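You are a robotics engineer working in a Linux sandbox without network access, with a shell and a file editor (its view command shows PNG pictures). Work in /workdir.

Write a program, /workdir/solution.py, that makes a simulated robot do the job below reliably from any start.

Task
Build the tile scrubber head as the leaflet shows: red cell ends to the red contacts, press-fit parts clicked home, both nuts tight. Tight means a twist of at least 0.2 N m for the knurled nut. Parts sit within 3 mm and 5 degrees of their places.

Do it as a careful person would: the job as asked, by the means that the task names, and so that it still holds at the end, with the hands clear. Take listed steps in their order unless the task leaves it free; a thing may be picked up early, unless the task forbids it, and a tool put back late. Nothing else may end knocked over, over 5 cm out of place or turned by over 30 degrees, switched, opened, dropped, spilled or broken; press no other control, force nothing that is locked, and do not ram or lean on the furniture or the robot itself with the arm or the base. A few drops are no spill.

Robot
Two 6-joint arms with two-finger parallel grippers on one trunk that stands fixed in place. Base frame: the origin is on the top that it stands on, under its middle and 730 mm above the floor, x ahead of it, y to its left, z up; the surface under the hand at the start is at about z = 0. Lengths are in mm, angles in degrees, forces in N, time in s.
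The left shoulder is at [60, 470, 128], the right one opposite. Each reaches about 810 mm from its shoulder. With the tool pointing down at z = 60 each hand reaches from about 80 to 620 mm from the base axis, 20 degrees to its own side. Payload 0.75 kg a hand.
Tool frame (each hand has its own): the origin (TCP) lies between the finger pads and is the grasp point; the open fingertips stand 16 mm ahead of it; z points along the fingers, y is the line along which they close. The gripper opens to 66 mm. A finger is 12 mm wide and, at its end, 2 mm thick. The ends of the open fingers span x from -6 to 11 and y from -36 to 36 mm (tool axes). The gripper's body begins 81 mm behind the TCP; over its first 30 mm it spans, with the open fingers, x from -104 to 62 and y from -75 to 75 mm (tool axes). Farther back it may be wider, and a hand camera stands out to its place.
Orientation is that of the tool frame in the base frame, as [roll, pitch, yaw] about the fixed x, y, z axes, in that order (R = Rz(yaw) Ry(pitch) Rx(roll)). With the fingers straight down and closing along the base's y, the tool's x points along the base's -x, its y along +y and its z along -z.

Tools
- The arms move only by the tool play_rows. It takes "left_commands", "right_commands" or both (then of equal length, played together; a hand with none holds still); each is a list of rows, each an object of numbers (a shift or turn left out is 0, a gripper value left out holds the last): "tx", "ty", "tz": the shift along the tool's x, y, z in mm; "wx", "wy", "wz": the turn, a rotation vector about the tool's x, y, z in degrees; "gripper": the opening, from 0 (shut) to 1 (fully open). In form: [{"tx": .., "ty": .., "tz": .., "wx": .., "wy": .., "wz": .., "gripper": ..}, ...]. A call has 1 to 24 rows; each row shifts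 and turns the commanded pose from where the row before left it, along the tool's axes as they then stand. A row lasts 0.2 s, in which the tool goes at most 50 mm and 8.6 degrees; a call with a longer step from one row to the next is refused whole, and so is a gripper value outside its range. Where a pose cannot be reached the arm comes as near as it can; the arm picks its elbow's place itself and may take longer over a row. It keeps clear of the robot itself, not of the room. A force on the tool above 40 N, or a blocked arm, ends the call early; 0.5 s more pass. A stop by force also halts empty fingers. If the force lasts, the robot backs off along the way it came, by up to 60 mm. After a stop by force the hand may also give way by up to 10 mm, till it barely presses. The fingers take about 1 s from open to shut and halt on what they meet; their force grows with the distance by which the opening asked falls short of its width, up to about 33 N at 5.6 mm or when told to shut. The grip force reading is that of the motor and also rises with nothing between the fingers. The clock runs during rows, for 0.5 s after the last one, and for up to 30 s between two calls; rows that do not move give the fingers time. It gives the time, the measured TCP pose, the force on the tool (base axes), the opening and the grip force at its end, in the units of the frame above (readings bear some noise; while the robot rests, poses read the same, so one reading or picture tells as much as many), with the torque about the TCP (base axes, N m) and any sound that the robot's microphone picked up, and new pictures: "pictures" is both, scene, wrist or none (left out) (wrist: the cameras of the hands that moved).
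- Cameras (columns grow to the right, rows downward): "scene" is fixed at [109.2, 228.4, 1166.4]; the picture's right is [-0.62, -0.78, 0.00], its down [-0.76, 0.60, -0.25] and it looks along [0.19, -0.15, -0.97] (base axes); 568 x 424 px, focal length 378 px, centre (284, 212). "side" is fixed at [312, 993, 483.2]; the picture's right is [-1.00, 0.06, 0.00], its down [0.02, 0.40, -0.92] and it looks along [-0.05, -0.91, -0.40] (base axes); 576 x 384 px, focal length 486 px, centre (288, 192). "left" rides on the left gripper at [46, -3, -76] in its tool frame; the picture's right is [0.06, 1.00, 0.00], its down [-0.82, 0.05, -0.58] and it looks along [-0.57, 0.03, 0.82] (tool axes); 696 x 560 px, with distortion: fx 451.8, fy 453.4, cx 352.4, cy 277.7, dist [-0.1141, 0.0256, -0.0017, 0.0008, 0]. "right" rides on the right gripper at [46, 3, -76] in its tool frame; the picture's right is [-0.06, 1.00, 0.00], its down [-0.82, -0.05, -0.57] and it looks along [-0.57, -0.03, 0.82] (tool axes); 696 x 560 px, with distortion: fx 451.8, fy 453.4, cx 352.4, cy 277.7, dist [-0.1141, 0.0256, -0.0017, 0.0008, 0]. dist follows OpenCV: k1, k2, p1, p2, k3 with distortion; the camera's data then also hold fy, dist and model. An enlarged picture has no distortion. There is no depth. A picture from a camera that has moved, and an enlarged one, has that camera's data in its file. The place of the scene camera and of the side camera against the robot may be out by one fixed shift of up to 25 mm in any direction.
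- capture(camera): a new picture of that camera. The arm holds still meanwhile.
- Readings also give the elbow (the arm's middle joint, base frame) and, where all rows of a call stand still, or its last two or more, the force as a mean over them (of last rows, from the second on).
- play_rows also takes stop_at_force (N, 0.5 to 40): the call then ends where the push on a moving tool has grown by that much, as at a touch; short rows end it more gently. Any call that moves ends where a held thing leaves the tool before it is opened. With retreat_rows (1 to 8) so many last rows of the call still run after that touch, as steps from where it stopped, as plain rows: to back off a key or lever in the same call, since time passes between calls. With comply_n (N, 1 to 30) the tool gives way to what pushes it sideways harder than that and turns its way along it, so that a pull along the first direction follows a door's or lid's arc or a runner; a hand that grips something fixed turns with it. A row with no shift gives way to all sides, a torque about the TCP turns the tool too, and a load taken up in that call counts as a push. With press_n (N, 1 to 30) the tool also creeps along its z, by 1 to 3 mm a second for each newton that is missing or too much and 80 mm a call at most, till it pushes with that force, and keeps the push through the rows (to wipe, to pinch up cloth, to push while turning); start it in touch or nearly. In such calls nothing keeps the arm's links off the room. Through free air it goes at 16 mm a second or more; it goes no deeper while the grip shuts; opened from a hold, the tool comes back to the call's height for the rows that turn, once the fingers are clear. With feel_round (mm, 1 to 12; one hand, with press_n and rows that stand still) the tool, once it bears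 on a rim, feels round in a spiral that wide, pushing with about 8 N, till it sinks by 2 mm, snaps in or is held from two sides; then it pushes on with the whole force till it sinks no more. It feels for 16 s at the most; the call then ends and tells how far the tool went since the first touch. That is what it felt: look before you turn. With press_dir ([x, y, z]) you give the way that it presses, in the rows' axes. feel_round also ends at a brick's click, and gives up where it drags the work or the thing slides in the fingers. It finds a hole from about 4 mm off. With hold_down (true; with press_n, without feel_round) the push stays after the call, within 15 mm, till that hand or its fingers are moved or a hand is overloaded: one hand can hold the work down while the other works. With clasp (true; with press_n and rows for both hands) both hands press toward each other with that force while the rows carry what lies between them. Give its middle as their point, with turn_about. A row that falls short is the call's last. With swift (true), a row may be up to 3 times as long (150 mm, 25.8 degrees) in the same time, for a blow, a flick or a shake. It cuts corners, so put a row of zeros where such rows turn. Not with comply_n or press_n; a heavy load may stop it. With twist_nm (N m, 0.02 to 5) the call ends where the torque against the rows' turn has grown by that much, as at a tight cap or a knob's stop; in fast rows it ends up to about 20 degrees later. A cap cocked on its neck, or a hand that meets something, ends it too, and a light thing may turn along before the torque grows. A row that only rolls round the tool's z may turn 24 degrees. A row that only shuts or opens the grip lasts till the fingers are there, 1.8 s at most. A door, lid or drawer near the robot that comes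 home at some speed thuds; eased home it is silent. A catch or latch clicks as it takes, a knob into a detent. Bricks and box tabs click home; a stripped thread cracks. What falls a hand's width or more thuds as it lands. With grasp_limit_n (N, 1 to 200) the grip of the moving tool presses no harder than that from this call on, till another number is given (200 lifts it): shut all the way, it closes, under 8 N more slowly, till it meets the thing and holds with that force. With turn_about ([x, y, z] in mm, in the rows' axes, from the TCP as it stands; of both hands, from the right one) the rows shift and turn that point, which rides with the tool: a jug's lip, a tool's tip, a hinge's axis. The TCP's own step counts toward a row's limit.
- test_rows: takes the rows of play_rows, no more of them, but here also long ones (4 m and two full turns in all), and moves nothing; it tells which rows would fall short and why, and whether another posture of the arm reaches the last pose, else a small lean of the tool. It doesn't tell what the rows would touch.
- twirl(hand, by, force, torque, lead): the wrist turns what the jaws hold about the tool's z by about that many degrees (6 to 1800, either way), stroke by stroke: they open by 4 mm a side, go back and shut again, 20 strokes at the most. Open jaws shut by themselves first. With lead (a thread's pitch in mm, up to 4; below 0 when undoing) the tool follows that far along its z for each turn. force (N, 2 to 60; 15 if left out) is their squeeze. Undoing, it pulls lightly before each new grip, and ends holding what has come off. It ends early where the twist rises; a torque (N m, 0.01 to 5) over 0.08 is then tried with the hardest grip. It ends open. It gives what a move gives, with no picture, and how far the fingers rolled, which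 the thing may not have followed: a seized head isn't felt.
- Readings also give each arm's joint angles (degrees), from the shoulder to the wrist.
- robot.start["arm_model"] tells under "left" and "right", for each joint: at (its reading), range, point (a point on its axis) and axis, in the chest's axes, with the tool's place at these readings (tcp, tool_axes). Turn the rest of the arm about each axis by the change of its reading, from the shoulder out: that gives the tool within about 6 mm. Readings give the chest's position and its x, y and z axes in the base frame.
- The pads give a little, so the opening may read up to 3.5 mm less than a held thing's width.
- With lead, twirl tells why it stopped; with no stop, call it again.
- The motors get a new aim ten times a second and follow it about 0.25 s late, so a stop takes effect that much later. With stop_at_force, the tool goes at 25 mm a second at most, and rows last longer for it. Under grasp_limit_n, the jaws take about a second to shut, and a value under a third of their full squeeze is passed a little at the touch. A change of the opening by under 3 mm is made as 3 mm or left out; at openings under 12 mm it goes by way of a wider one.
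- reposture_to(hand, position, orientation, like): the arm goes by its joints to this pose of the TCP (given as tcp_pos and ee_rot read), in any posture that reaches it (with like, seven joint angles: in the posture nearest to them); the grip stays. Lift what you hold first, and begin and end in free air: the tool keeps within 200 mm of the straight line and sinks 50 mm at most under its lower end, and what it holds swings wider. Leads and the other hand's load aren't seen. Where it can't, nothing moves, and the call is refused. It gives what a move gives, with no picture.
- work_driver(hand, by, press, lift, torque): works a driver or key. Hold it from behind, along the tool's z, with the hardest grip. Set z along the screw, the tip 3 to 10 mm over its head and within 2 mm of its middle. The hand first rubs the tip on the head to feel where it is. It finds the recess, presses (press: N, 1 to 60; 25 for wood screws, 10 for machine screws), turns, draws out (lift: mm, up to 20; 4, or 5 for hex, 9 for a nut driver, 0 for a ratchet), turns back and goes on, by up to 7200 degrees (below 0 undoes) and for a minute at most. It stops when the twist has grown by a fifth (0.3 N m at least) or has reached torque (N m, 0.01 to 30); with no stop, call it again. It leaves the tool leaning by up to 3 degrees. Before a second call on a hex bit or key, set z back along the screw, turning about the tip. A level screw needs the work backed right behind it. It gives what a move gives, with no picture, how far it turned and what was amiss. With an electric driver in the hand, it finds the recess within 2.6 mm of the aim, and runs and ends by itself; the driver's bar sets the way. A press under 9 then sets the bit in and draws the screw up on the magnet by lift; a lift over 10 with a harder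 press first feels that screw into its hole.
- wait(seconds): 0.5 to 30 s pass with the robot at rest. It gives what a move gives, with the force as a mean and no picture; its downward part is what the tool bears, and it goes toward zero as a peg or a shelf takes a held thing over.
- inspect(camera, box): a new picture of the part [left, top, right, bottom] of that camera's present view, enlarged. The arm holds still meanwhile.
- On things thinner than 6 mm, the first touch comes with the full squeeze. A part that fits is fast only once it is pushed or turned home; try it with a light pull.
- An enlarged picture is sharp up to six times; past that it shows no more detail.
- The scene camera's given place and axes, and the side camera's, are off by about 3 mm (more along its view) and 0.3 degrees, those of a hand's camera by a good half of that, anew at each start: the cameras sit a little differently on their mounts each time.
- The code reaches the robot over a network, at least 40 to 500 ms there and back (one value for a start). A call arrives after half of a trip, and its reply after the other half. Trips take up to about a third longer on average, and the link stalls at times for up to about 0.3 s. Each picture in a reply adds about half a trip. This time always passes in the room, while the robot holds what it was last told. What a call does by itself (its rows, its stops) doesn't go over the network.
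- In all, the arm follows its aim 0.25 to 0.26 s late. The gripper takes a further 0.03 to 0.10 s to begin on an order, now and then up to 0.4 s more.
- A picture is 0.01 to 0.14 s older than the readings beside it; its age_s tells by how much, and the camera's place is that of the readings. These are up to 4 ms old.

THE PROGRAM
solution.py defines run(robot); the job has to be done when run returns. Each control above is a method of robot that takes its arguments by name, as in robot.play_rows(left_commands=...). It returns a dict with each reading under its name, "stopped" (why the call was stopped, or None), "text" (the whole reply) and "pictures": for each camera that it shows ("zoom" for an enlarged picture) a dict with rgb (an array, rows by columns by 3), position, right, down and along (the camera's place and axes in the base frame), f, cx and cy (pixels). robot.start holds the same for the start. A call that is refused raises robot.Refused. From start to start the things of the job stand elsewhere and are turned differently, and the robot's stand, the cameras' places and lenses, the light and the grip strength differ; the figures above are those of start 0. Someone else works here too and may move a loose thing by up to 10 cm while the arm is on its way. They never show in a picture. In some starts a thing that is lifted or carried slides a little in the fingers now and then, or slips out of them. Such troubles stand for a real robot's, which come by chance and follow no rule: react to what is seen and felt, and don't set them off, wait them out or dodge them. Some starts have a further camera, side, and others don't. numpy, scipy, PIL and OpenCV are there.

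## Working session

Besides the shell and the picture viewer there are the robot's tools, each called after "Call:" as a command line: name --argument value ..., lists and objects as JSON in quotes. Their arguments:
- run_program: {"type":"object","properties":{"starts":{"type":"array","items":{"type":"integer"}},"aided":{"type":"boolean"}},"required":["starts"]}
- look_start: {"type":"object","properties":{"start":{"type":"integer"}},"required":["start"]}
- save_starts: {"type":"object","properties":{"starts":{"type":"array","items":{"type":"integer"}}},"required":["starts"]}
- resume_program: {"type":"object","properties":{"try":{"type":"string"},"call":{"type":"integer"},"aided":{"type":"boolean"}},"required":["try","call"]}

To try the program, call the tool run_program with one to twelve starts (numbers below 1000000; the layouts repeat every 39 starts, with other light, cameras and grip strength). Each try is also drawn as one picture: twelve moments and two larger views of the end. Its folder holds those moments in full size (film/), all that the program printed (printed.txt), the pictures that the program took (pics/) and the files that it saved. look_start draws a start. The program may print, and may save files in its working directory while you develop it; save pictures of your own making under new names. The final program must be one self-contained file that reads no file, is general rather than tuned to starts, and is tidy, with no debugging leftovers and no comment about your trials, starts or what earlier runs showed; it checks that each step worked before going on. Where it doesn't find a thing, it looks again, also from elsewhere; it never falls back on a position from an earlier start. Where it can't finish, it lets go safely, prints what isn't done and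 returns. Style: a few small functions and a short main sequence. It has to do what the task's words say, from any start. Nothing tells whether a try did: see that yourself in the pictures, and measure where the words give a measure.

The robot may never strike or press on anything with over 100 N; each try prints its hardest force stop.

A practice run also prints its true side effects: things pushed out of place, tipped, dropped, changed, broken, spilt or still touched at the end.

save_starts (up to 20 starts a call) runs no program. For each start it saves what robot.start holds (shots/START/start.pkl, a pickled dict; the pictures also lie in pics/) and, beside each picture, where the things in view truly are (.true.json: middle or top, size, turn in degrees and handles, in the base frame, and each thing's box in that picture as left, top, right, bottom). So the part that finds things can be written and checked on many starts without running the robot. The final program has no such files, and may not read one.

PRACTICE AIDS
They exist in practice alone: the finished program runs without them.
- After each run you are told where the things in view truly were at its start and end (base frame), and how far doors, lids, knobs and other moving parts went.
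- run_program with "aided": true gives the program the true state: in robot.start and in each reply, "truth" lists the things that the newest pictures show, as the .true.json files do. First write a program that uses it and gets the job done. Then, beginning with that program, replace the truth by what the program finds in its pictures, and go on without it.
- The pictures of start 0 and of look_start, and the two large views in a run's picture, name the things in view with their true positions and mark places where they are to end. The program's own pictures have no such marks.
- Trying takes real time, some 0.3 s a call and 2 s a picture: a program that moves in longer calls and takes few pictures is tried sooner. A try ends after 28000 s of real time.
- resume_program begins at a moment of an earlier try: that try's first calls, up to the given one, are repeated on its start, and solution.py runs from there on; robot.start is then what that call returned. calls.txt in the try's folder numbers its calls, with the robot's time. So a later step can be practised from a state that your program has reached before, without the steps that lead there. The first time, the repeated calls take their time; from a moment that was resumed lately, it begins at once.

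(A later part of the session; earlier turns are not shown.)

Call:
run_program --starts '[0,1,2,3,5,8,9]' --aided true

```text
start 0: the program ran to its end; ended at 384 s after 200 calls; force stops 1, the hardest at 40 N; side effects: sc idler is still touched; picture: runs/011_start0/film.png
truly, at the start (base frame, mm): sole plate middle [266.0, 377.0, 29.0], turned 83.0 degrees; idler gear middle [455.0, 340.0, 25.0], turned -90.0 degrees; drive gear middle [458.0, 180.0, 42.0], turned -90.0 degrees; driving disc middle [325.0, -210.0, 25.0], turned -90.0 degrees; brush ring middle [475.0, -210.0, 32.0], turned -90.0 degrees; idler gear middle [533.0, 254.0, 25.0], turned 176.0 degrees; drive gear middle [458.0, 263.0, 42.0], turned -90.0 degrees; driving disc middle [231.0, -373.0, 24.0], turned -7.0 degrees; brush ring middle [513.0, -366.0, 32.0], turned 145.0 degrees; motor middle [531.0, 352.0, 31.0], turned -170.0 degrees; pinion middle [507.0, 436.0, 25.0], turned -136.0 degrees; control module middle [536.0, 1.0, 30.0], turned 92.0 degrees; fuse middle [506.0, 177.0, 24.0], turned -62.0 degrees; battery cell middle [272.0, 65.0, 30.0], turned -90.0 degrees; knurled nut middle [393.0, 439.0, 24.0], turned 100.0 degrees; brush lock middle [376.0, 193.0, 25.0], turned -137.0 degrees
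truly, at the end (base frame, mm): sole plate middle [266.0, 377.0, 29.0], turned 83.0 degrees; idler gear middle [400.0, -13.0, 85.0], turned -122.0 degrees; drive gear middle [458.0, 180.0, 42.0], turned -90.0 degrees; driving disc middle [325.0, -210.0, 25.0], turned -90.0 degrees; brush ring middle [475.0, -210.0, 32.0], turned -90.0 degrees; idler gear middle [533.0, 254.0, 25.0], turned 176.0 degrees; drive gear middle [458.0, 263.0, 42.0], turned -90.0 degrees; driving disc middle [230.0, -373.0, 24.0], turned -7.0 degrees; brush ring middle [513.0, -366.0, 32.0], turned 145.0 degrees; motor middle [531.0, 352.0, 31.0], turned -170.0 degrees; pinion middle [507.0, 436.0, 25.0], turned -136.0 degrees; control module middle [536.0, 1.0, 30.0], turned 92.0 degrees; fuse middle [438.0, 83.0, 57.0], turned -91.0 degrees; battery cell middle [272.0, 65.0, 30.0], turned -90.0 degrees; knurled nut middle [393.0, 439.0, 24.0], turned 100.0 degrees; brush lock middle [376.0, 193.0, 25.0], turned -137.0 degrees
^^^^^^^^^^^^^^^^^^
  File "solution.py", line 1715, in g
    try: r=f(*a,**k)
           ~^^^^^^^^
  File "solution.py", line 1533, in check_hold
    wider = search(view, kind, view.likeness(kind.colours), swung, 8.0, turned_spread(tool, (3, 1, 3), (2, 6, 4)), 5)
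                               ~~~~~~~~~~~~~^^^^^^^^^^^^^^
  File "solution.py", line 343, in likeness
    self.paint(like, shape, pose, 0)
    ~~~~~~~~~~^^^^^^^^^^^^^^^^^^^^^^
  File "solution.py", line 347, in paint
    for solid in shape.solids:
                 ^^^^^^^^^^^^
AttributeError: 'Group' object has no attribute 'solids'

start 1: the program ran to its end; ended at 330 s after 194 calls; force stops 0; side effects: none; picture: runs/011_start1/film.png
truly, at the start (base frame, mm): sole plate middle [266.0, 326.0, 29.0], turned 60.0 degrees; idler gear middle [455.0, 269.0, 25.0], turned -91.0 degrees; drive gear middle [458.0, 130.0, 42.0], turned -90.0 degrees; driving disc middle [352.0, -261.0, 25.0], turned -179.0 degrees; brush ring middle [475.0, -260.0, 32.0], turned -90.0 degrees; idler gear middle [430.0, 388.0, 25.0], turned 51.0 degrees; drive gear middle [458.0, 213.0, 42.0], turned -90.0 degrees; driving disc middle [242.0, -448.0, 25.0], turned 111.0 degrees; brush ring middle [499.0, -502.0, 30.0], turned 129.0 degrees; motor middle [525.0, 290.0, 40.0], turned -90.0 degrees; pinion middle [514.0, 380.0, 25.0], turned 48.0 degrees; control module middle [525.0, -115.0, 30.0], turned -90.0 degrees; fuse middle [531.0, -27.0, 24.0], turned -163.0 degrees; battery cell middle [272.0, 15.0, 30.0], turned -90.0 degrees; knurled nut middle [182.0, 96.0, 7.0], turned -171.0 degrees; brush lock middle [532.0, 135.0, 25.0], turned -90.0 degrees
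truly, at the end (base frame, mm): sole plate middle [266.0, 326.0, 29.0], turned 60.0 degrees; idler gear middle [455.0, 269.0, 25.0], turned -91.0 degrees; drive gear middle [458.0, 130.0, 42.0], turned -90.0 degrees; driving disc middle [352.0, -261.0, 25.0], turned -179.0 degrees; brush ring middle [475.0, -260.0, 32.0], turned -90.0 degrees; idler gear middle [430.0, 388.0, 25.0], turned 51.0 degrees; drive gear middle [458.0, 213.0, 42.0], turned -90.0 degrees; driving disc middle [242.0, -448.0, 25.0], turned 111.0 degrees; brush ring middle [499.0, -503.0, 30.0], turned 129.0 degrees; motor middle [422.0, -27.0, 47.0], turned -48.0 degrees; pinion middle [183.0, -114.0, 8.0], turned -31.0 degrees; control module middle [440.0, -100.0, 58.0], turned 91.0 degrees; fuse middle [531.0, -27.0, 24.0], turned -163.0 degrees; battery cell middle [272.0, 15.0, 30.0], turned -90.0 degrees; knurled nut middle [182.0, 96.0, 7.0], turned -171.0 degrees; brush lock middle [532.0, 135.0, 25.0], turned -90.0 degrees

start 2: the program ran to its end; ended at 194 s after 84 calls; force stops 0; side effects: sc cell is still touched; picture: runs/011_start2/film.png
truly, at the start (base frame, mm): sole plate middle [335.0, 310.0, 29.0], turned -90.0 degrees; idler gear middle [223.0, 292.0, 17.0], turned 156.0 degrees; drive gear middle [458.0, 180.0, 42.0], turned -90.0 degrees; driving disc middle [325.0, -210.0, 25.0], turned -90.0 degrees; brush ring middle [475.0, -210.0, 32.0], turned -90.0 degrees; idler gear middle [456.0, 463.0, 19.0], turned -105.0 degrees; drive gear middle [468.0, 276.0, 42.0], turned 83.0 degrees; driving disc middle [325.0, -355.0, 25.0], turned -90.0 degrees; brush ring middle [486.0, -438.0, 32.0], turned -35.0 degrees; motor middle [514.0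, 498.0, 14.0], turned 120.0 degrees; pinion middle [496.0, 387.0, 25.0], turned 20.0 degrees; control module middle [540.0, 19.0, 30.0], turned -8.0 degrees; fuse middle [321.0, 162.0, 24.0], turned -49.0 degrees; battery cell middle [272.0, 65.0, 30.0], turned -90.0 degrees; knurled nut middle [220.0, 48.0, 12.0], turned 89.0 degrees; brush lock middle [532.0, 185.0, 25.0], turned -90.0 degrees
truly, at the end (base frame, mm): sole plate middle [335.0, 310.0, 29.0], turned -90.0 degrees; idler gear middle [223.0, 292.0, 17.0], turned 156.0 degrees; drive gear middle [458.0, 180.0, 42.0], turned -90.0 degrees; driving disc middle [325.0, -210.0, 25.0], turned -90.0 degrees; brush ring middle [475.0, -210.0, 32.0], turned -90.0 degrees; idler gear middle [456.0, 463.0, 19.0], turned -105.0 degrees; drive gear middle [468.0, 276.0, 42.0], turned 83.0 degrees; driving disc middle [325.0, -355.0, 25.0], turned -90.0 degrees; brush ring middle [486.0, -438.0, 32.0], turned -35.0 degrees; motor middle [514.0, 498.0, 14.0], turned 120.0 degrees; pinion middle [496.0, 387.0, 25.0], turned 20.0 degrees; control module middle [540.0, 19.0, 30.0], turned -8.0 degrees; fuse middle [321.0, 162.0, 24.0], turned -49.0 degrees; battery cell middle [349.0, 61.0, 77.0], turned -90.0 degrees; knurled nut middle [220.0, 48.0, 12.0], turned 89.0 degrees; brush lock middle [532.0, 185.0, 25.0], turned -90.0 degrees
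^^^^^^^^^^^^^^^^^^
  File "solution.py", line 1715, in g
    try: r=f(*a,**k)
           ~^^^^^^^^
  File "solution.py", line 1533, in check_hold
    wider = search(view, kind, view.likeness(kind.colours), swung, 8.0, turned_spread(tool, (3, 1, 3), (2, 6, 4)), 5)
                               ~~~~~~~~~~~~~^^^^^^^^^^^^^^
  File "solution.py", line 343, in likeness
    self.paint(like, shape, pose, 0)
    ~~~~~~~~~~^^^^^^^^^^^^^^^^^^^^^^
  File "solution.py", line 347, in paint
    for solid in shape.solids:
                 ^^^^^^^^^^^^
AttributeError: 'Group' object has no attribute 'solids'

start 3: the program ran to its end; ended at 157 s after 77 calls; force stops 0; side effects: sc drive is still touched; picture: runs/011_start3/film.png
truly, at the start (base frame, mm): sole plate middle [247.0, 332.0, 29.0], turned -100.0 degrees; idler gear middle [455.0, 340.0, 25.0], turned -90.0 degrees; drive gear middle [458.0, 180.0, 42.0], turned -90.0 degrees; driving disc middle [325.0, -210.0, 25.0], turned -90.0 degrees; brush ring middle [475.0, -210.0, 32.0], turned -90.0 degrees; idler gear middle [450.0, 447.0, 25.0], turned -136.0 degrees; drive gear middle [458.0, 263.0, 42.0], turned -90.0 degrees; driving disc middle [348.0, -357.0, 25.0], turned 0.0 degrees; brush ring middle [507.0, -349.0, 32.0], turned -113.0 degrees; motor middle [544.0, 339.0, 31.0], turned 155.0 degrees; pinion middle [547.0, 378.0, 25.0], turned 5.0 degrees; control module middle [525.0, -65.0, 30.0], turned -90.0 degrees; fuse middle [529.0, -18.0, 24.0], turned -144.0 degrees; battery cell middle [272.0, 65.0, 30.0], turned -90.0 degrees; knurled nut middle [289.0, 156.0, 24.0], turned 56.0 degrees; brush lock middle [532.0, 185.0, 25.0], turned -90.0 degrees
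truly, at the end (base frame, mm): sole plate middle [247.0, 332.0, 29.0], turned -100.0 degrees; idler gear middle [455.0, 340.0, 25.0], turned -90.0 degrees; drive gear middle [400.0, 64.0, 96.0], turned -98.0 degrees; driving disc middle [325.0, -210.0, 25.0], turned -90.0 degrees; brush ring middle [475.0, -210.0, 32.0], turned -90.0 degrees; idler gear middle [450.0, 447.0, 25.0], turned -136.0 degrees; drive gear middle [458.0, 263.0, 42.0], turned -90.0 degrees; driving disc middle [348.0, -357.0, 25.0], turned 0.0 degrees; brush ring middle [507.0, -349.0, 32.0], turned -113.0 degrees; motor middle [543.0, 337.0, 31.0], turned -131.0 degrees; pinion middle [547.0, 378.0, 25.0], turned 5.0 degrees; control module middle [525.0, -65.0, 30.0], turned -90.0 degrees; fuse middle [529.0, -18.0, 24.0], turned -144.0 degrees; battery cell middle [272.0, 65.0, 30.0], turned -90.0 degrees; knurled nut middle [289.0, 156.0, 24.0], turned 56.0 degrees; brush lock middle [532.0, 185.0, 25.0], turned -90.0 degrees
^^^^^^^^^^^^^^^^^^
  File "solution.py", line 1715, in g
    try: r=f(*a,**k)
           ~^^^^^^^^
  File "solution.py", line 1533, in check_hold
    wider = search(view, kind, view.likeness(kind.colours), swung, 8.0, turned_spread(tool, (3, 1, 3), (2, 6, 4)), 5)
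                               ~~~~~~~~~~~~~^^^^^^^^^^^^^^
  File "solution.py", line 343, in likeness
    self.paint(like, shape, pose, 0)
    ~~~~~~~~~~^^^^^^^^^^^^^^^^^^^^^^
  File "solution.py", line 347, in paint
    for solid in shape.solids:
                 ^^^^^^^^^^^^
AttributeError: 'Group' object has no attribute 'solids'

start 5: the program ran to its end; ended at 233 s after 103 calls; force stops 0; side effects: none; picture: runs/011_start5/film.png
truly, at the start (base frame, mm): sole plate middle [313.0, 320.0, 29.0], turned 94.0 degrees; idler gear middle [455.0, 340.0, 25.0], turned -90.0 degrees; drive gear middle [458.0, 180.0, 42.0], turned -90.0 degrees; driving disc middle [325.0, -210.0, 25.0], turned -90.0 degrees; brush ring middle [475.0, -210.0, 32.0], turned -90.0 degrees; idler gear middle [468.0, 440.0, 25.0], turned -152.0 degrees; drive gear middle [458.0, 263.0, 42.0], turned -90.0 degrees; driving disc middle [307.0, -396.0, 25.0], turned -139.0 degrees; brush ring middle [506.0, -353.0, 32.0], turned -3.0 degrees; motor middle [557.0, 349.0, 31.0], turned 107.0 degrees; pinion middle [534.0, 406.0, 25.0], turned -36.0 degrees; control module middle [525.0, -65.0, 30.0], turned -90.0 degrees; fuse middle [538.0, -23.0, 24.0], turned 137.0 degrees; battery cell middle [272.0, 65.0, 30.0], turned -90.0 degrees; knurled nut middle [265.0, 142.0, 24.0], turned -90.0 degrees; brush lock middle [532.0, 185.0, 25.0], turned -90.0 degrees
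truly, at the end (base frame, mm): sole plate middle [313.0, 320.0, 29.0], turned 94.0 degrees; idler gear middle [455.0, 340.0, 25.0], turned -90.0 degrees; drive gear middle [458.0, 180.0, 42.0], turned -90.0 degrees; driving disc middle [325.0, -210.0, 25.0], turned -90.0 degrees; brush ring middle [475.0, -210.0, 32.0], turned -90.0 degrees; idler gear middle [468.0, 440.0, 25.0], turned -152.0 degrees; drive gear middle [458.0, 263.0, 42.0], turned -90.0 degrees; driving disc middle [307.0, -396.0, 25.0], turned -139.0 degrees; brush ring middle [506.0, -353.0, 32.0], turned -3.0 degrees; motor middle [557.0, 352.0, 31.0], turned 107.0 degrees; pinion middle [534.0, 406.0, 25.0], turned -36.0 degrees; control module middle [438.0, -50.0, 57.0], turned -89.0 degrees; fuse middle [538.0, -23.0, 24.0], turned 137.0 degrees; battery cell middle [272.0, 65.0, 30.0], turned -90.0 degrees; knurled nut middle [265.0, 142.0, 24.0], turned -90.0 degrees; brush lock middle [532.0, 185.0, 25.0], turned -90.0 degrees

start 8: the program ran to its end; ended at 181 s after 86 calls; force stops 0; side effects: sc pinion is still touched; picture: runs/011_start8/film.png
truly, at the start (base frame, mm): sole plate middle [269.0, 325.0, 29.0], turned 54.0 degrees; idler gear middle [481.0, 333.0, 25.0], turned 37.0 degrees; drive gear middle [458.0, 180.0, 42.0], turned -90.0 degrees; driving disc middle [325.0, -210.0, 25.0], turned -90.0 degrees; brush ring middle [475.0, -210.0, 32.0], turned -90.0 degrees; idler gear middle [514.0, 443.0, 25.0], turned 161.0 degrees; drive gear middle [458.0, 263.0, 42.0], turned -90.0 degrees; driving disc middle [226.0, -377.0, 23.0], turned -74.0 degrees; brush ring middle [429.0, -455.0, 29.0], turned -84.0 degrees; motor middle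 [543.0, 355.0, 31.0], turned -152.0 degrees; pinion middle [453.0, 402.0, 25.0], turned -33.0 degrees; control module middle [540.0, -88.0, 30.0], turned -49.0 degrees; fuse middle [525.0, 75.0, 30.0], turned -90.0 degrees; battery cell middle [272.0, 65.0, 30.0], turned -90.0 degrees; knurled nut middle [255.0, 144.0, 24.0], turned -104.0 degrees; brush lock middle [532.0, 185.0, 25.0], turned -90.0 degrees
truly, at the end (base frame, mm): sole plate middle [269.0, 325.0, 29.0], turned 54.0 degrees; idler gear middle [481.0, 333.0, 25.0], turned 36.0 degrees; drive gear middle [458.0, 180.0, 42.0], turned -90.0 degrees; driving disc middle [325.0, -210.0, 25.0], turned -90.0 degrees; brush ring middle [475.0, -210.0, 32.0], turned -90.0 degrees; idler gear middle [514.0, 443.0, 25.0], turned 161.0 degrees; drive gear middle [458.0, 263.0, 42.0], turned -90.0 degrees; driving disc middle [226.0, -377.0, 23.0], turned -74.0 degrees; brush ring middle [429.0, -455.0, 29.0], turned -84.0 degrees; motor middle [421.0, 24.0, 47.0], turned 146.0 degrees; pinion middle [428.0, 20.0, 75.0], turned -81.0 degrees; control module middle [540.0, -88.0, 30.0], turned -49.0 degrees; fuse middle [525.0, 75.0, 30.0], turned -90.0 degrees; battery cell middle [272.0, 65.0, 30.0], turned -90.0 degrees; knurled nut middle [255.0, 144.0, 24.0], turned -104.0 degrees; brush lock middle [532.0, 185.0, 25.0], turned -90.0 degrees
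^^^^^^^^^^^^^^^^^^
  File "solution.py", line 1715, in g
    try: r=f(*a,**k)
           ~^^^^^^^^
  File "solution.py", line 1533, in check_hold
    wider = search(view, kind, view.likeness(kind.colours), swung, 8.0, turned_spread(tool, (3, 1, 3), (2, 6, 4)), 5)
                               ~~~~~~~~~~~~~^^^^^^^^^^^^^^
  File "solution.py", line 343, in likeness
    self.paint(like, shape, pose, 0)
    ~~~~~~~~~~^^^^^^^^^^^^^^^^^^^^^^
  File "solution.py", line 347, in paint
    for solid in shape.solids:
                 ^^^^^^^^^^^^
AttributeError: 'Group' object has no attribute 'solids'

start 9: the program ran to its end; ended at 98 s after 39 calls; force stops 0; side effects: sc drive is still touched; picture: runs/011_start9/film.png
truly, at the start (base frame, mm): sole plate middle [323.0, 346.0, 29.0], turned -99.0 degrees; idler gear middle [455.0, 340.0, 25.0], turned -90.0 degrees; drive gear middle [458.0, 180.0, 42.0], turned -90.0 degrees; driving disc middle [325.0, -210.0, 25.0], turned -90.0 degrees; brush ring middle [475.0, -210.0, 32.0], turned -90.0 degrees; idler gear middle [470.0, 435.0, 25.0], turned 156.0 degrees; drive gear middle [458.0, 263.0, 42.0], turned -90.0 degrees; driving disc middle [264.0, -376.0, 25.0], turned -16.0 degrees; brush ring middle [481.0, -443.0, 32.0], turned 61.0 degrees; motor middle [543.0, 365.0, 31.0], turned -7.0 degrees; pinion middle [474.0, 387.0, 25.0], turned -15.0 degrees; control module middle [538.0, 15.0, 30.0], turned -39.0 degrees; fuse middle [525.0, 75.0, 30.0], turned -90.0 degrees; battery cell middle [272.0, 65.0, 30.0], turned -90.0 degrees; knurled nut middle [265.0, 142.0, 24.0], turned -90.0 degrees; brush lock middle [532.0, 185.0, 25.0], turned -90.0 degrees
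truly, at the end (base frame, mm): sole plate middle [323.0, 346.0, 29.0], turned -99.0 degrees; idler gear middle [455.0, 340.0, 25.0], turned -90.0 degrees; drive gear middle [396.0, 64.0, 99.0], turned 146.0 degrees; driving disc middle [325.0, -210.0, 25.0], turned -90.0 degrees; brush ring middle [475.0, -210.0, 32.0], turned -90.0 degrees; idler gear middle [470.0, 435.0, 25.0], turned 156.0 degrees; drive gear middle [458.0, 263.0, 42.0], turned -90.0 degrees; driving disc middle [264.0, -376.0, 25.0], turned -16.0 degrees; brush ring middle [481.0, -443.0, 32.0], turned 61.0 degrees; motor middle [543.0, 362.0, 31.0], turned -95.0 degrees; pinion middle [474.0, 387.0, 25.0], turned -15.0 degrees; control module middle [538.0, 15.0, 30.0], turned -39.0 degrees; fuse middle [525.0, 75.0, 30.0], turned -90.0 degrees; battery cell middle [272.0, 65.0, 30.0], turned -90.0 degrees; knurled nut middle [265.0, 142.0, 24.0], turned -90.0 degrees; brush lock middle [532.0, 185.0, 25.0], turned -90.0 degrees
^^^^^^^^^^^^^^^^^^
  File "solution.py", line 1715, in g
    try: r=f(*a,**k)
           ~^^^^^^^^
  File "solution.py", line 1533, in check_hold
    wider = search(view, kind, view.likeness(kind.colours), swung, 8.0, turned_spread(tool, (3, 1, 3), (2, 6, 4)), 5)
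                               ~~~~~~~~~~~~~^^^^^^^^^^^^^^
  File "solution.py", line 343, in likeness
    self.paint(like, shape, pose, 0)
    ~~~~~~~~~~^^^^^^^^^^^^^^^^^^^^^^
  File "solution.py", line 347, in paint
    for solid in shape.solids:
                 ^^^^^^^^^^^^
AttributeError: 'Group' object has no attribute 'solids'
```

```bash
cd /workdir; cut -c1-190 runs/011_start1/trace.txt | head -100
```

```text
  15    5.5 survey origin [395.6 -41.9  17. ] missing []
  18   25.1   register True s0.71 [-1.6  2.5 -1.  -0.7 -0.1 -3.3]
  20   29.4   register True s0.70 [ 0.3  0.5 -0.1  0.1  0.2  0. ]
  22   35.6   register True s0.71 [-0.2 -0.4  0.6 -0.  -0.1 -0.1]
  26   50.0   register True s0.72 [ 0.   4.8 -0.9  0.4 -0.8  1.4]
  28   54.6   register True s0.73 [-0.5  0.3  0.6 -0.2  0.2  0.1]
  30   61.0   register True s0.74 [ 0.6 -0.6  0.1 -0.1  0.2 -0.1]
  30   61.0 PART control module [ 44. -55.  25.] cpu 13
  32   64.9   sight control module True T m0.97 s0.84 tilt 0 [130.7 -67.2  12.9] moved [ 1.9  1.8 -0.3] arm [-0.1  0.6  2.6  0.1  0.1  0.1]
  32   64.9  grip right w34 tooltilt 8 q [  39.   49.   49.   -5.   77. -139.]
  34   68.0   sight control module True  m0.90 s0.76 tilt 0 [130.3 -67.3  13. ] moved [-0.3 -0.1  0.1] arm [-0.3 -0.2 -0.9 -0.   0.1 -0. ]
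  35   70.1   settle n1 [-0.7 -0.9 -2.1 -0.1 -0.   0.1]
  37   73.3   settle n1 [-0.  -0.  -0.5  0.  -0.  -0.3]
  38   74.5   fingers 0 -> 32.8 tip [131.  -67.5  10.8]
  40   77.3   hold s0.73 slid [ 0.7 -0.2 -0.2  0.1 -0.1 -0. ] at [129.4 -66.9  21. ] ax [0.5 0.2] F [-1.3 -1.3 -6. ] w32.8
  40   77.3  place SEAT tooltilt 8 q [42. 45. 52.  5. 90. 43.]
  43   85.5   register True s0.73 [-1.2 -1.4 -2.5 -0.4  0.2 -0.1]
  43   85.5   hold s0.76 slid [ 0.4 -0.1 -1.2 -0.2 -0.2  0. ] at [ 40.1 -58.2  43.5] ax [1.1 0.8] F [-4.1 -2.9  2.8] w32.8
  47   93.7   settle n4 [ 1.3 -1.7  0.4  0.  -0.1  0.3]
  48   94.5   register True s0.70 [-0.5 -0.4 -1.  -0.2  0.1 -0.1]
  48   94.5   hold s0.75 slid [-0. -0. -0.  0. -0. -0.] at [ 45.1 -56.8  37.1] ax [-0.3 -0.1] F [-6.2 -7.1 -0.3] w32.8
  52  102.7   settle n4 [-0.2 -0.1  1.3  0.  -0.2 -0.2]
  53  103.5   register True s0.72 [-0.4  0.1 -0.7 -0.1  0.1  0.1]
  53  103.5   hold s0.77 slid [ 0.1 -0.  -0.   0.   0.2  0.1] at [ 43.5 -54.4  38.6] ax [-0.2 -0.1] F [-2.7 -3.2  2. ] w32.8
  54  105.5   settle n1 [ 0.3 -0.2  1.1  0.2  0.2  0. ]
  55  106.3   register True s0.73 [-0.1 -0.4 -0.4 -0.1  0.   0. ]
  55  106.3   hold s0.75 slid [-0.1 -0.   0.   0.  -0.2  0. ] at [ 44.6 -55.2  38.8] ax [-0.3 -0.4] F [-5.6 -5.3  1.7] w32.8
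  57  109.2   register True s0.71 [-0.4  0.2 -0.1  0.   0.1 -0. ]
  57  109.2   hold s0.78 slid [-0.1 -0.   0.1  0.1 -0.   0.1] at [ 43.9 -55.5  33.2] ax [0.1 0.1] F [-12.  -10.8   4.6] w32.8
  59  111.9   register True s0.69 [-0.1 -0.4 -0.1 -0.1  0.1 -0.1]
  59  111.9   hold s0.76 slid [ 0.1 -0.   0.   0.1  0.1 -0. ] at [ 43.7 -54.7  29. ] ax [0.1 0. ] F [ 9.9  8.2 17.8] w32.8
  61  114.0   register True s0.69 [-0.4 -0.3 -0.3 -0.1  0.1 -0. ]
  61  114.0   hold s0.75 slid [-0.  -0.   0.   0.1  0.   0. ] at [ 43.7 -54.8  27.2] ax [0.1 0.1] F [-8.1 -8.1  8.9] w32.8
  63  116.2   register True s0.68 [-0.1  0.1 -0.2 -0.   0.  -0. ]
  63  116.2   hold s0.74 slid [ 0. -0. -0.  0.  0. -0.] at [ 43.6 -54.9  26.6] ax [0.1 0. ] F [ 7.8  5.6 23.3] w32.8
  65  118.2   register True s0.69 [-0.2 -0.1 -0.3 -0.   0.  -0. ]
  65  118.2   hold s0.75 slid [-0.1 -0.   0.1  0.1 -0.   0.1] at [ 43.7 -54.9  26.5] ax [0.1 0.2] F [-8.9 -8.1 22.9] w32.8
  67  121.2   fingers 40 -> 39.8 tip [ 44.3 -54.3  38.8]
  69  123.8   register True s0.56 [-0.8 -0.4 -0.4 -0.2  0.  -0.1]
  69  123.8   SEATED s0.77 [-0.   0.3  0.6 -0.7  1.3  0.8]
  69  123.8 PART motor [26.8 18.   5. ] cpu 15
  74  140.5   sight motor True T m0.68 s0.59 tilt 0 [131.6 334.2  22.4] moved [ 0.2 -0.7 -2.9] arm [ 0.8 -0.   2.  -0.1 -0.2  0. ]
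  76  146.3   sight motor True T m0.79 s0.76 tilt 0 [133.3 334.5  22.3] moved [ 1.7  0.2 -0.1] arm [ 1.3 -0.   4.3 -0.4 -0.5  0.2]
  76  146.3  grip left w28 tooltilt 15 q [ 17.  26.  88.  11.  56. 134.]
  78  149.1   sight motor True  m0.77 s0.72 tilt 0 [132.2 334.8  22.4] moved [-1.1  0.3  0.1] arm [ 0.2 -0.4  0.7 -0.2 -0.1  0.1]
  80  153.0   settle n1 [-1.1 -0.3 -0.9 -0.1  0.3  0.1]
  81  154.2   fingers 0 -> 26.6 tip [131.6 333.   21.6]
  83  156.8   hold s0.61 slid [ 0.6 -0.3 -1.1  0.5  0.4  0.1] at [131.  334.3  22.8] ax [-0.2 -0.4] F [ 1.3  1.1 -9.5] w26.6
  83  156.8  place SEAT tooltilt 15 q [  58.   52.   40.  -11.   77. -131.]
  86  168.2   register True s0.57 [ 0.3  0.7 -1.6  0.2  0.2 -0.1]
  86  168.2   hold s0.53 slid [-1.2  0.1  1.9 -0.2 -1.1 -0.1] at [23.4 20.7 29.8] ax [ 1.3 -0.8] F [-2.2  3.   1.6] w26.5
  90  176.3   settle n4 [ 0.1  0.3 -1.1  0.1  0.1 -0.2]
  91  177.2   register True s0.57 [ 0.   0.3 -0.8  0.1  0.  -0.1]
  91  177.2   hold s0.53 slid [-0.7  0.1  0.6 -0.1 -0.3 -0. ] at [26.5 18.2 26.7] ax [0.2 0.1] F [  9.5 -15.1  -2. ] w26.5
  95  185.3   settle n4 [-0.3 -0.2 -5.3  0.2  0.1 -0.1]
  96  186.1   register True s0.57 [ 0.1  0.2 -0.8  0.1  0.1 -0.1]
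  96  186.1   hold s0.52 slid [-0.   0.   0.  -0.1 -0.  -0. ] at [26.6 17.6 23.1] ax [0.  0.1] F [ 18.4 -28.5   0.5] w26.5
 100  194.2   settle n4 [-1.7 -1.1  0.8 -0.2 -0.4 -0.3]
 101  195.0   register True s0.58 [ 0.1  0.3 -0.4  0.1  0.  -0.1]
 101  195.0   hold s0.55 slid [-0.   0.   0.  -0.  -0.1 -0. ] at [25.4 16.5 29.9] ax [-0.5  0.5] F [ 17.4 -27.3   1.1] w26.5
 105  203.1   settle n4 [ 0.2  0.5 -0.2 -0.1  0.1  0.1]
 106  203.9   register True s0.58 [ 0.1  0.3 -0.7  0.1  0.  -0.1]
 106  203.9   hold s0.54 slid [ 0.1  0.1 -0.1 -0.1  0.1 -0. ] at [27.2 18.2 28.1] ax [-0.2  0.5] F [ 18.2 -28.1   2. ] w26.5
 108  206.8   register True s0.55 [-0.1  0.  -0.5  0.   0.   0. ]
 108  206.8   hold s0.50 slid [ 0.1 -0.   0.1 -0.   0.2  0. ] at [24.7 19.  18.2] ax [-0.4  0.1] F [ 5.1 -6.7  4.8] w26.5
 110  210.1   register True s0.53 [ 0.3  0.1 -0.3  0.1 -0.1  0. ]
 110  210.1   hold s0.53 slid [ 0.2  0.  -0.  -0.1  0.1 -0. ] at [25.5 18.3  6.2] ax [-1.1  0.3] F [  7.8 -12.9   7.9] w26.5
 112  212.3   register True s0.54 [ 0.   0.1 -0.3  0.1 -0.  -0.1]
 112  212.3   hold s0.52 slid [ 0.1  0.1 -0.1 -0.1  0.  -0. ] at [25.5 18.2  6.2] ax [-1.2  0.3] F [ 2.  -2.9  6.9] w26.5
 114  214.7   register True s0.54 [ 0.2 -0.2 -0.3 -0.  -0.1  0. ]
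 114  214.7   hold s0.53 slid [-0.2  0.  -0.1 -0.  -0.6 -0. ] at [25.7 18.5  3.1] ax [-0.8  0.2] F [ 12.7 -18.8  13.5] w26.5
 116  217.1   register True s0.54 [ 0.1  0.  -0.3  0.  -0.  -0. ]
 116  217.1   hold s0.54 slid [-0.2  0.  -0.1 -0.1 -0.4 -0. ] at [25.6 18.5  3.2] ax [-0.6  0.2] F [ 5.5 -8.5 17.1] w26.5
 118  219.5   register True s0.55 [ 0.1  0.  -0.3  0.1 -0.  -0.1]
 118  219.5   hold s0.55 slid [-0.   0.  -0.  -0.1 -0.2 -0. ] at [25.7 18.5  3.1] ax [-0.7  0.2] F [-3.9  6.8 18.5] w26.5
 120  221.6   fingers 34 -> 33.5 tip [27.1 19.1 26.7]
 122  224.2   register True s0.58 [-0.3  0.2 -0.1  0.1  0.   0.1]
 122  224.2   SEATED s0.63 [-0.9  0.3 -2.5  0.3  0.8  0. ]
 122  224.2 PART pinion [26.8 18.  40.1] cpu 20
 125  232.6   sight pinion True T m0.57 s0.34 tilt 0 [119.2 425.5   8. ] moved [-0.3  0.7  0. ] arm [-0.2  0.  -1.5  0.   0.3  0. ]
 125  232.6  grip left w11 tooltilt 15 q [ 12.  19. 102.  -3.  45.   9.]
 127  235.6   sight pinion True  m0.48 s0.40 tilt 0 [116.1 425.1   8.2] moved [-3.1 -0.4  0.2] arm [-1.7  0.3 -3.8  0.2  0.5  0. ]
 128  237.8   settle n1 [ 0.3  0.3  0.5 -0.1 -0.2 -0. ]
 130  239.9   fingers 0 -> 11.5 tip [118.2 425.1   8.5]
 132  242.6   hold s0.39 slid [-0.5 -0.2 -0.9  0.6 -4.4 -0.2] at [115.  424.4  24.1] ax [-3.9  1.2] F [ 1.9  1.3 -8.7] w11.5
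 132  242.6  place STAGE tilt 0 tooltilt 11 q [78. 48. 54.  0. 68. -7.]
 134  248.8   hold s0.57 slid [ 2.  -0.1 -4.9  0.2  1.7 -0. ] at [-213.3  -55.    -2.9] ax [ 0.4 -2.3] F [-3.8 15.2  1.2] w11.5
 136  252.9   settle n2 [-0.6 -2.3  0.6 -0.3  0.1  0. ]
 139  257.0   fingers 24 -> 23.6 tip [-213.   -68.3   -7.6]
 143  270.4   sight pinion True T m0.87 s0.49 tilt 0 [-213.8  -77.6    3.1] moved [ -1.8 -17.6  12.1] arm [-0.3 -0.3 -0.7 -0.1  0.1 -0.1]
 143  270.4  grip right w11 tooltilt 7 q [ 71.   9. 118.  -1.  47.  11.]
 145  273.4   sight pinion True  m0.98 s0.57 tilt 5 [-215.4  -80.     3.9] moved [-1.6 -2.4  0.8] arm [-0.  -0.  -0.7  0.   0.   0. ]
 146  275.6   settle n1 [-0.1 -0.3  0.5 -0.2  0.1  0. ]
 148  277.9   fingers 0 -> 0.0 tip [-215.1  -80.6    4.1]
 150  280.0   fingers 18 -> 18.0 tip [-214.7  -80.4    4.1]
 150  280.0 SETBACK in pick the fingers missed the part
 152  282.0   fingers 24 -> 23.9 tip [-213.7  -80.4    3.9]
 167  288.5 survey origin [395.6 -41.9  17. ] missing []
 167  288.5 PART pinion [26.8 18.  40.1] cpu 31
 169  304.9   sight pinion True T m0.84 s0.46 tilt 0 [-209.3  -60.7   -8.9] moved [ 2.4  7.1 -0.1] arm [-0.3  1.4 -3.7  0.5  0.  -0. ]
```

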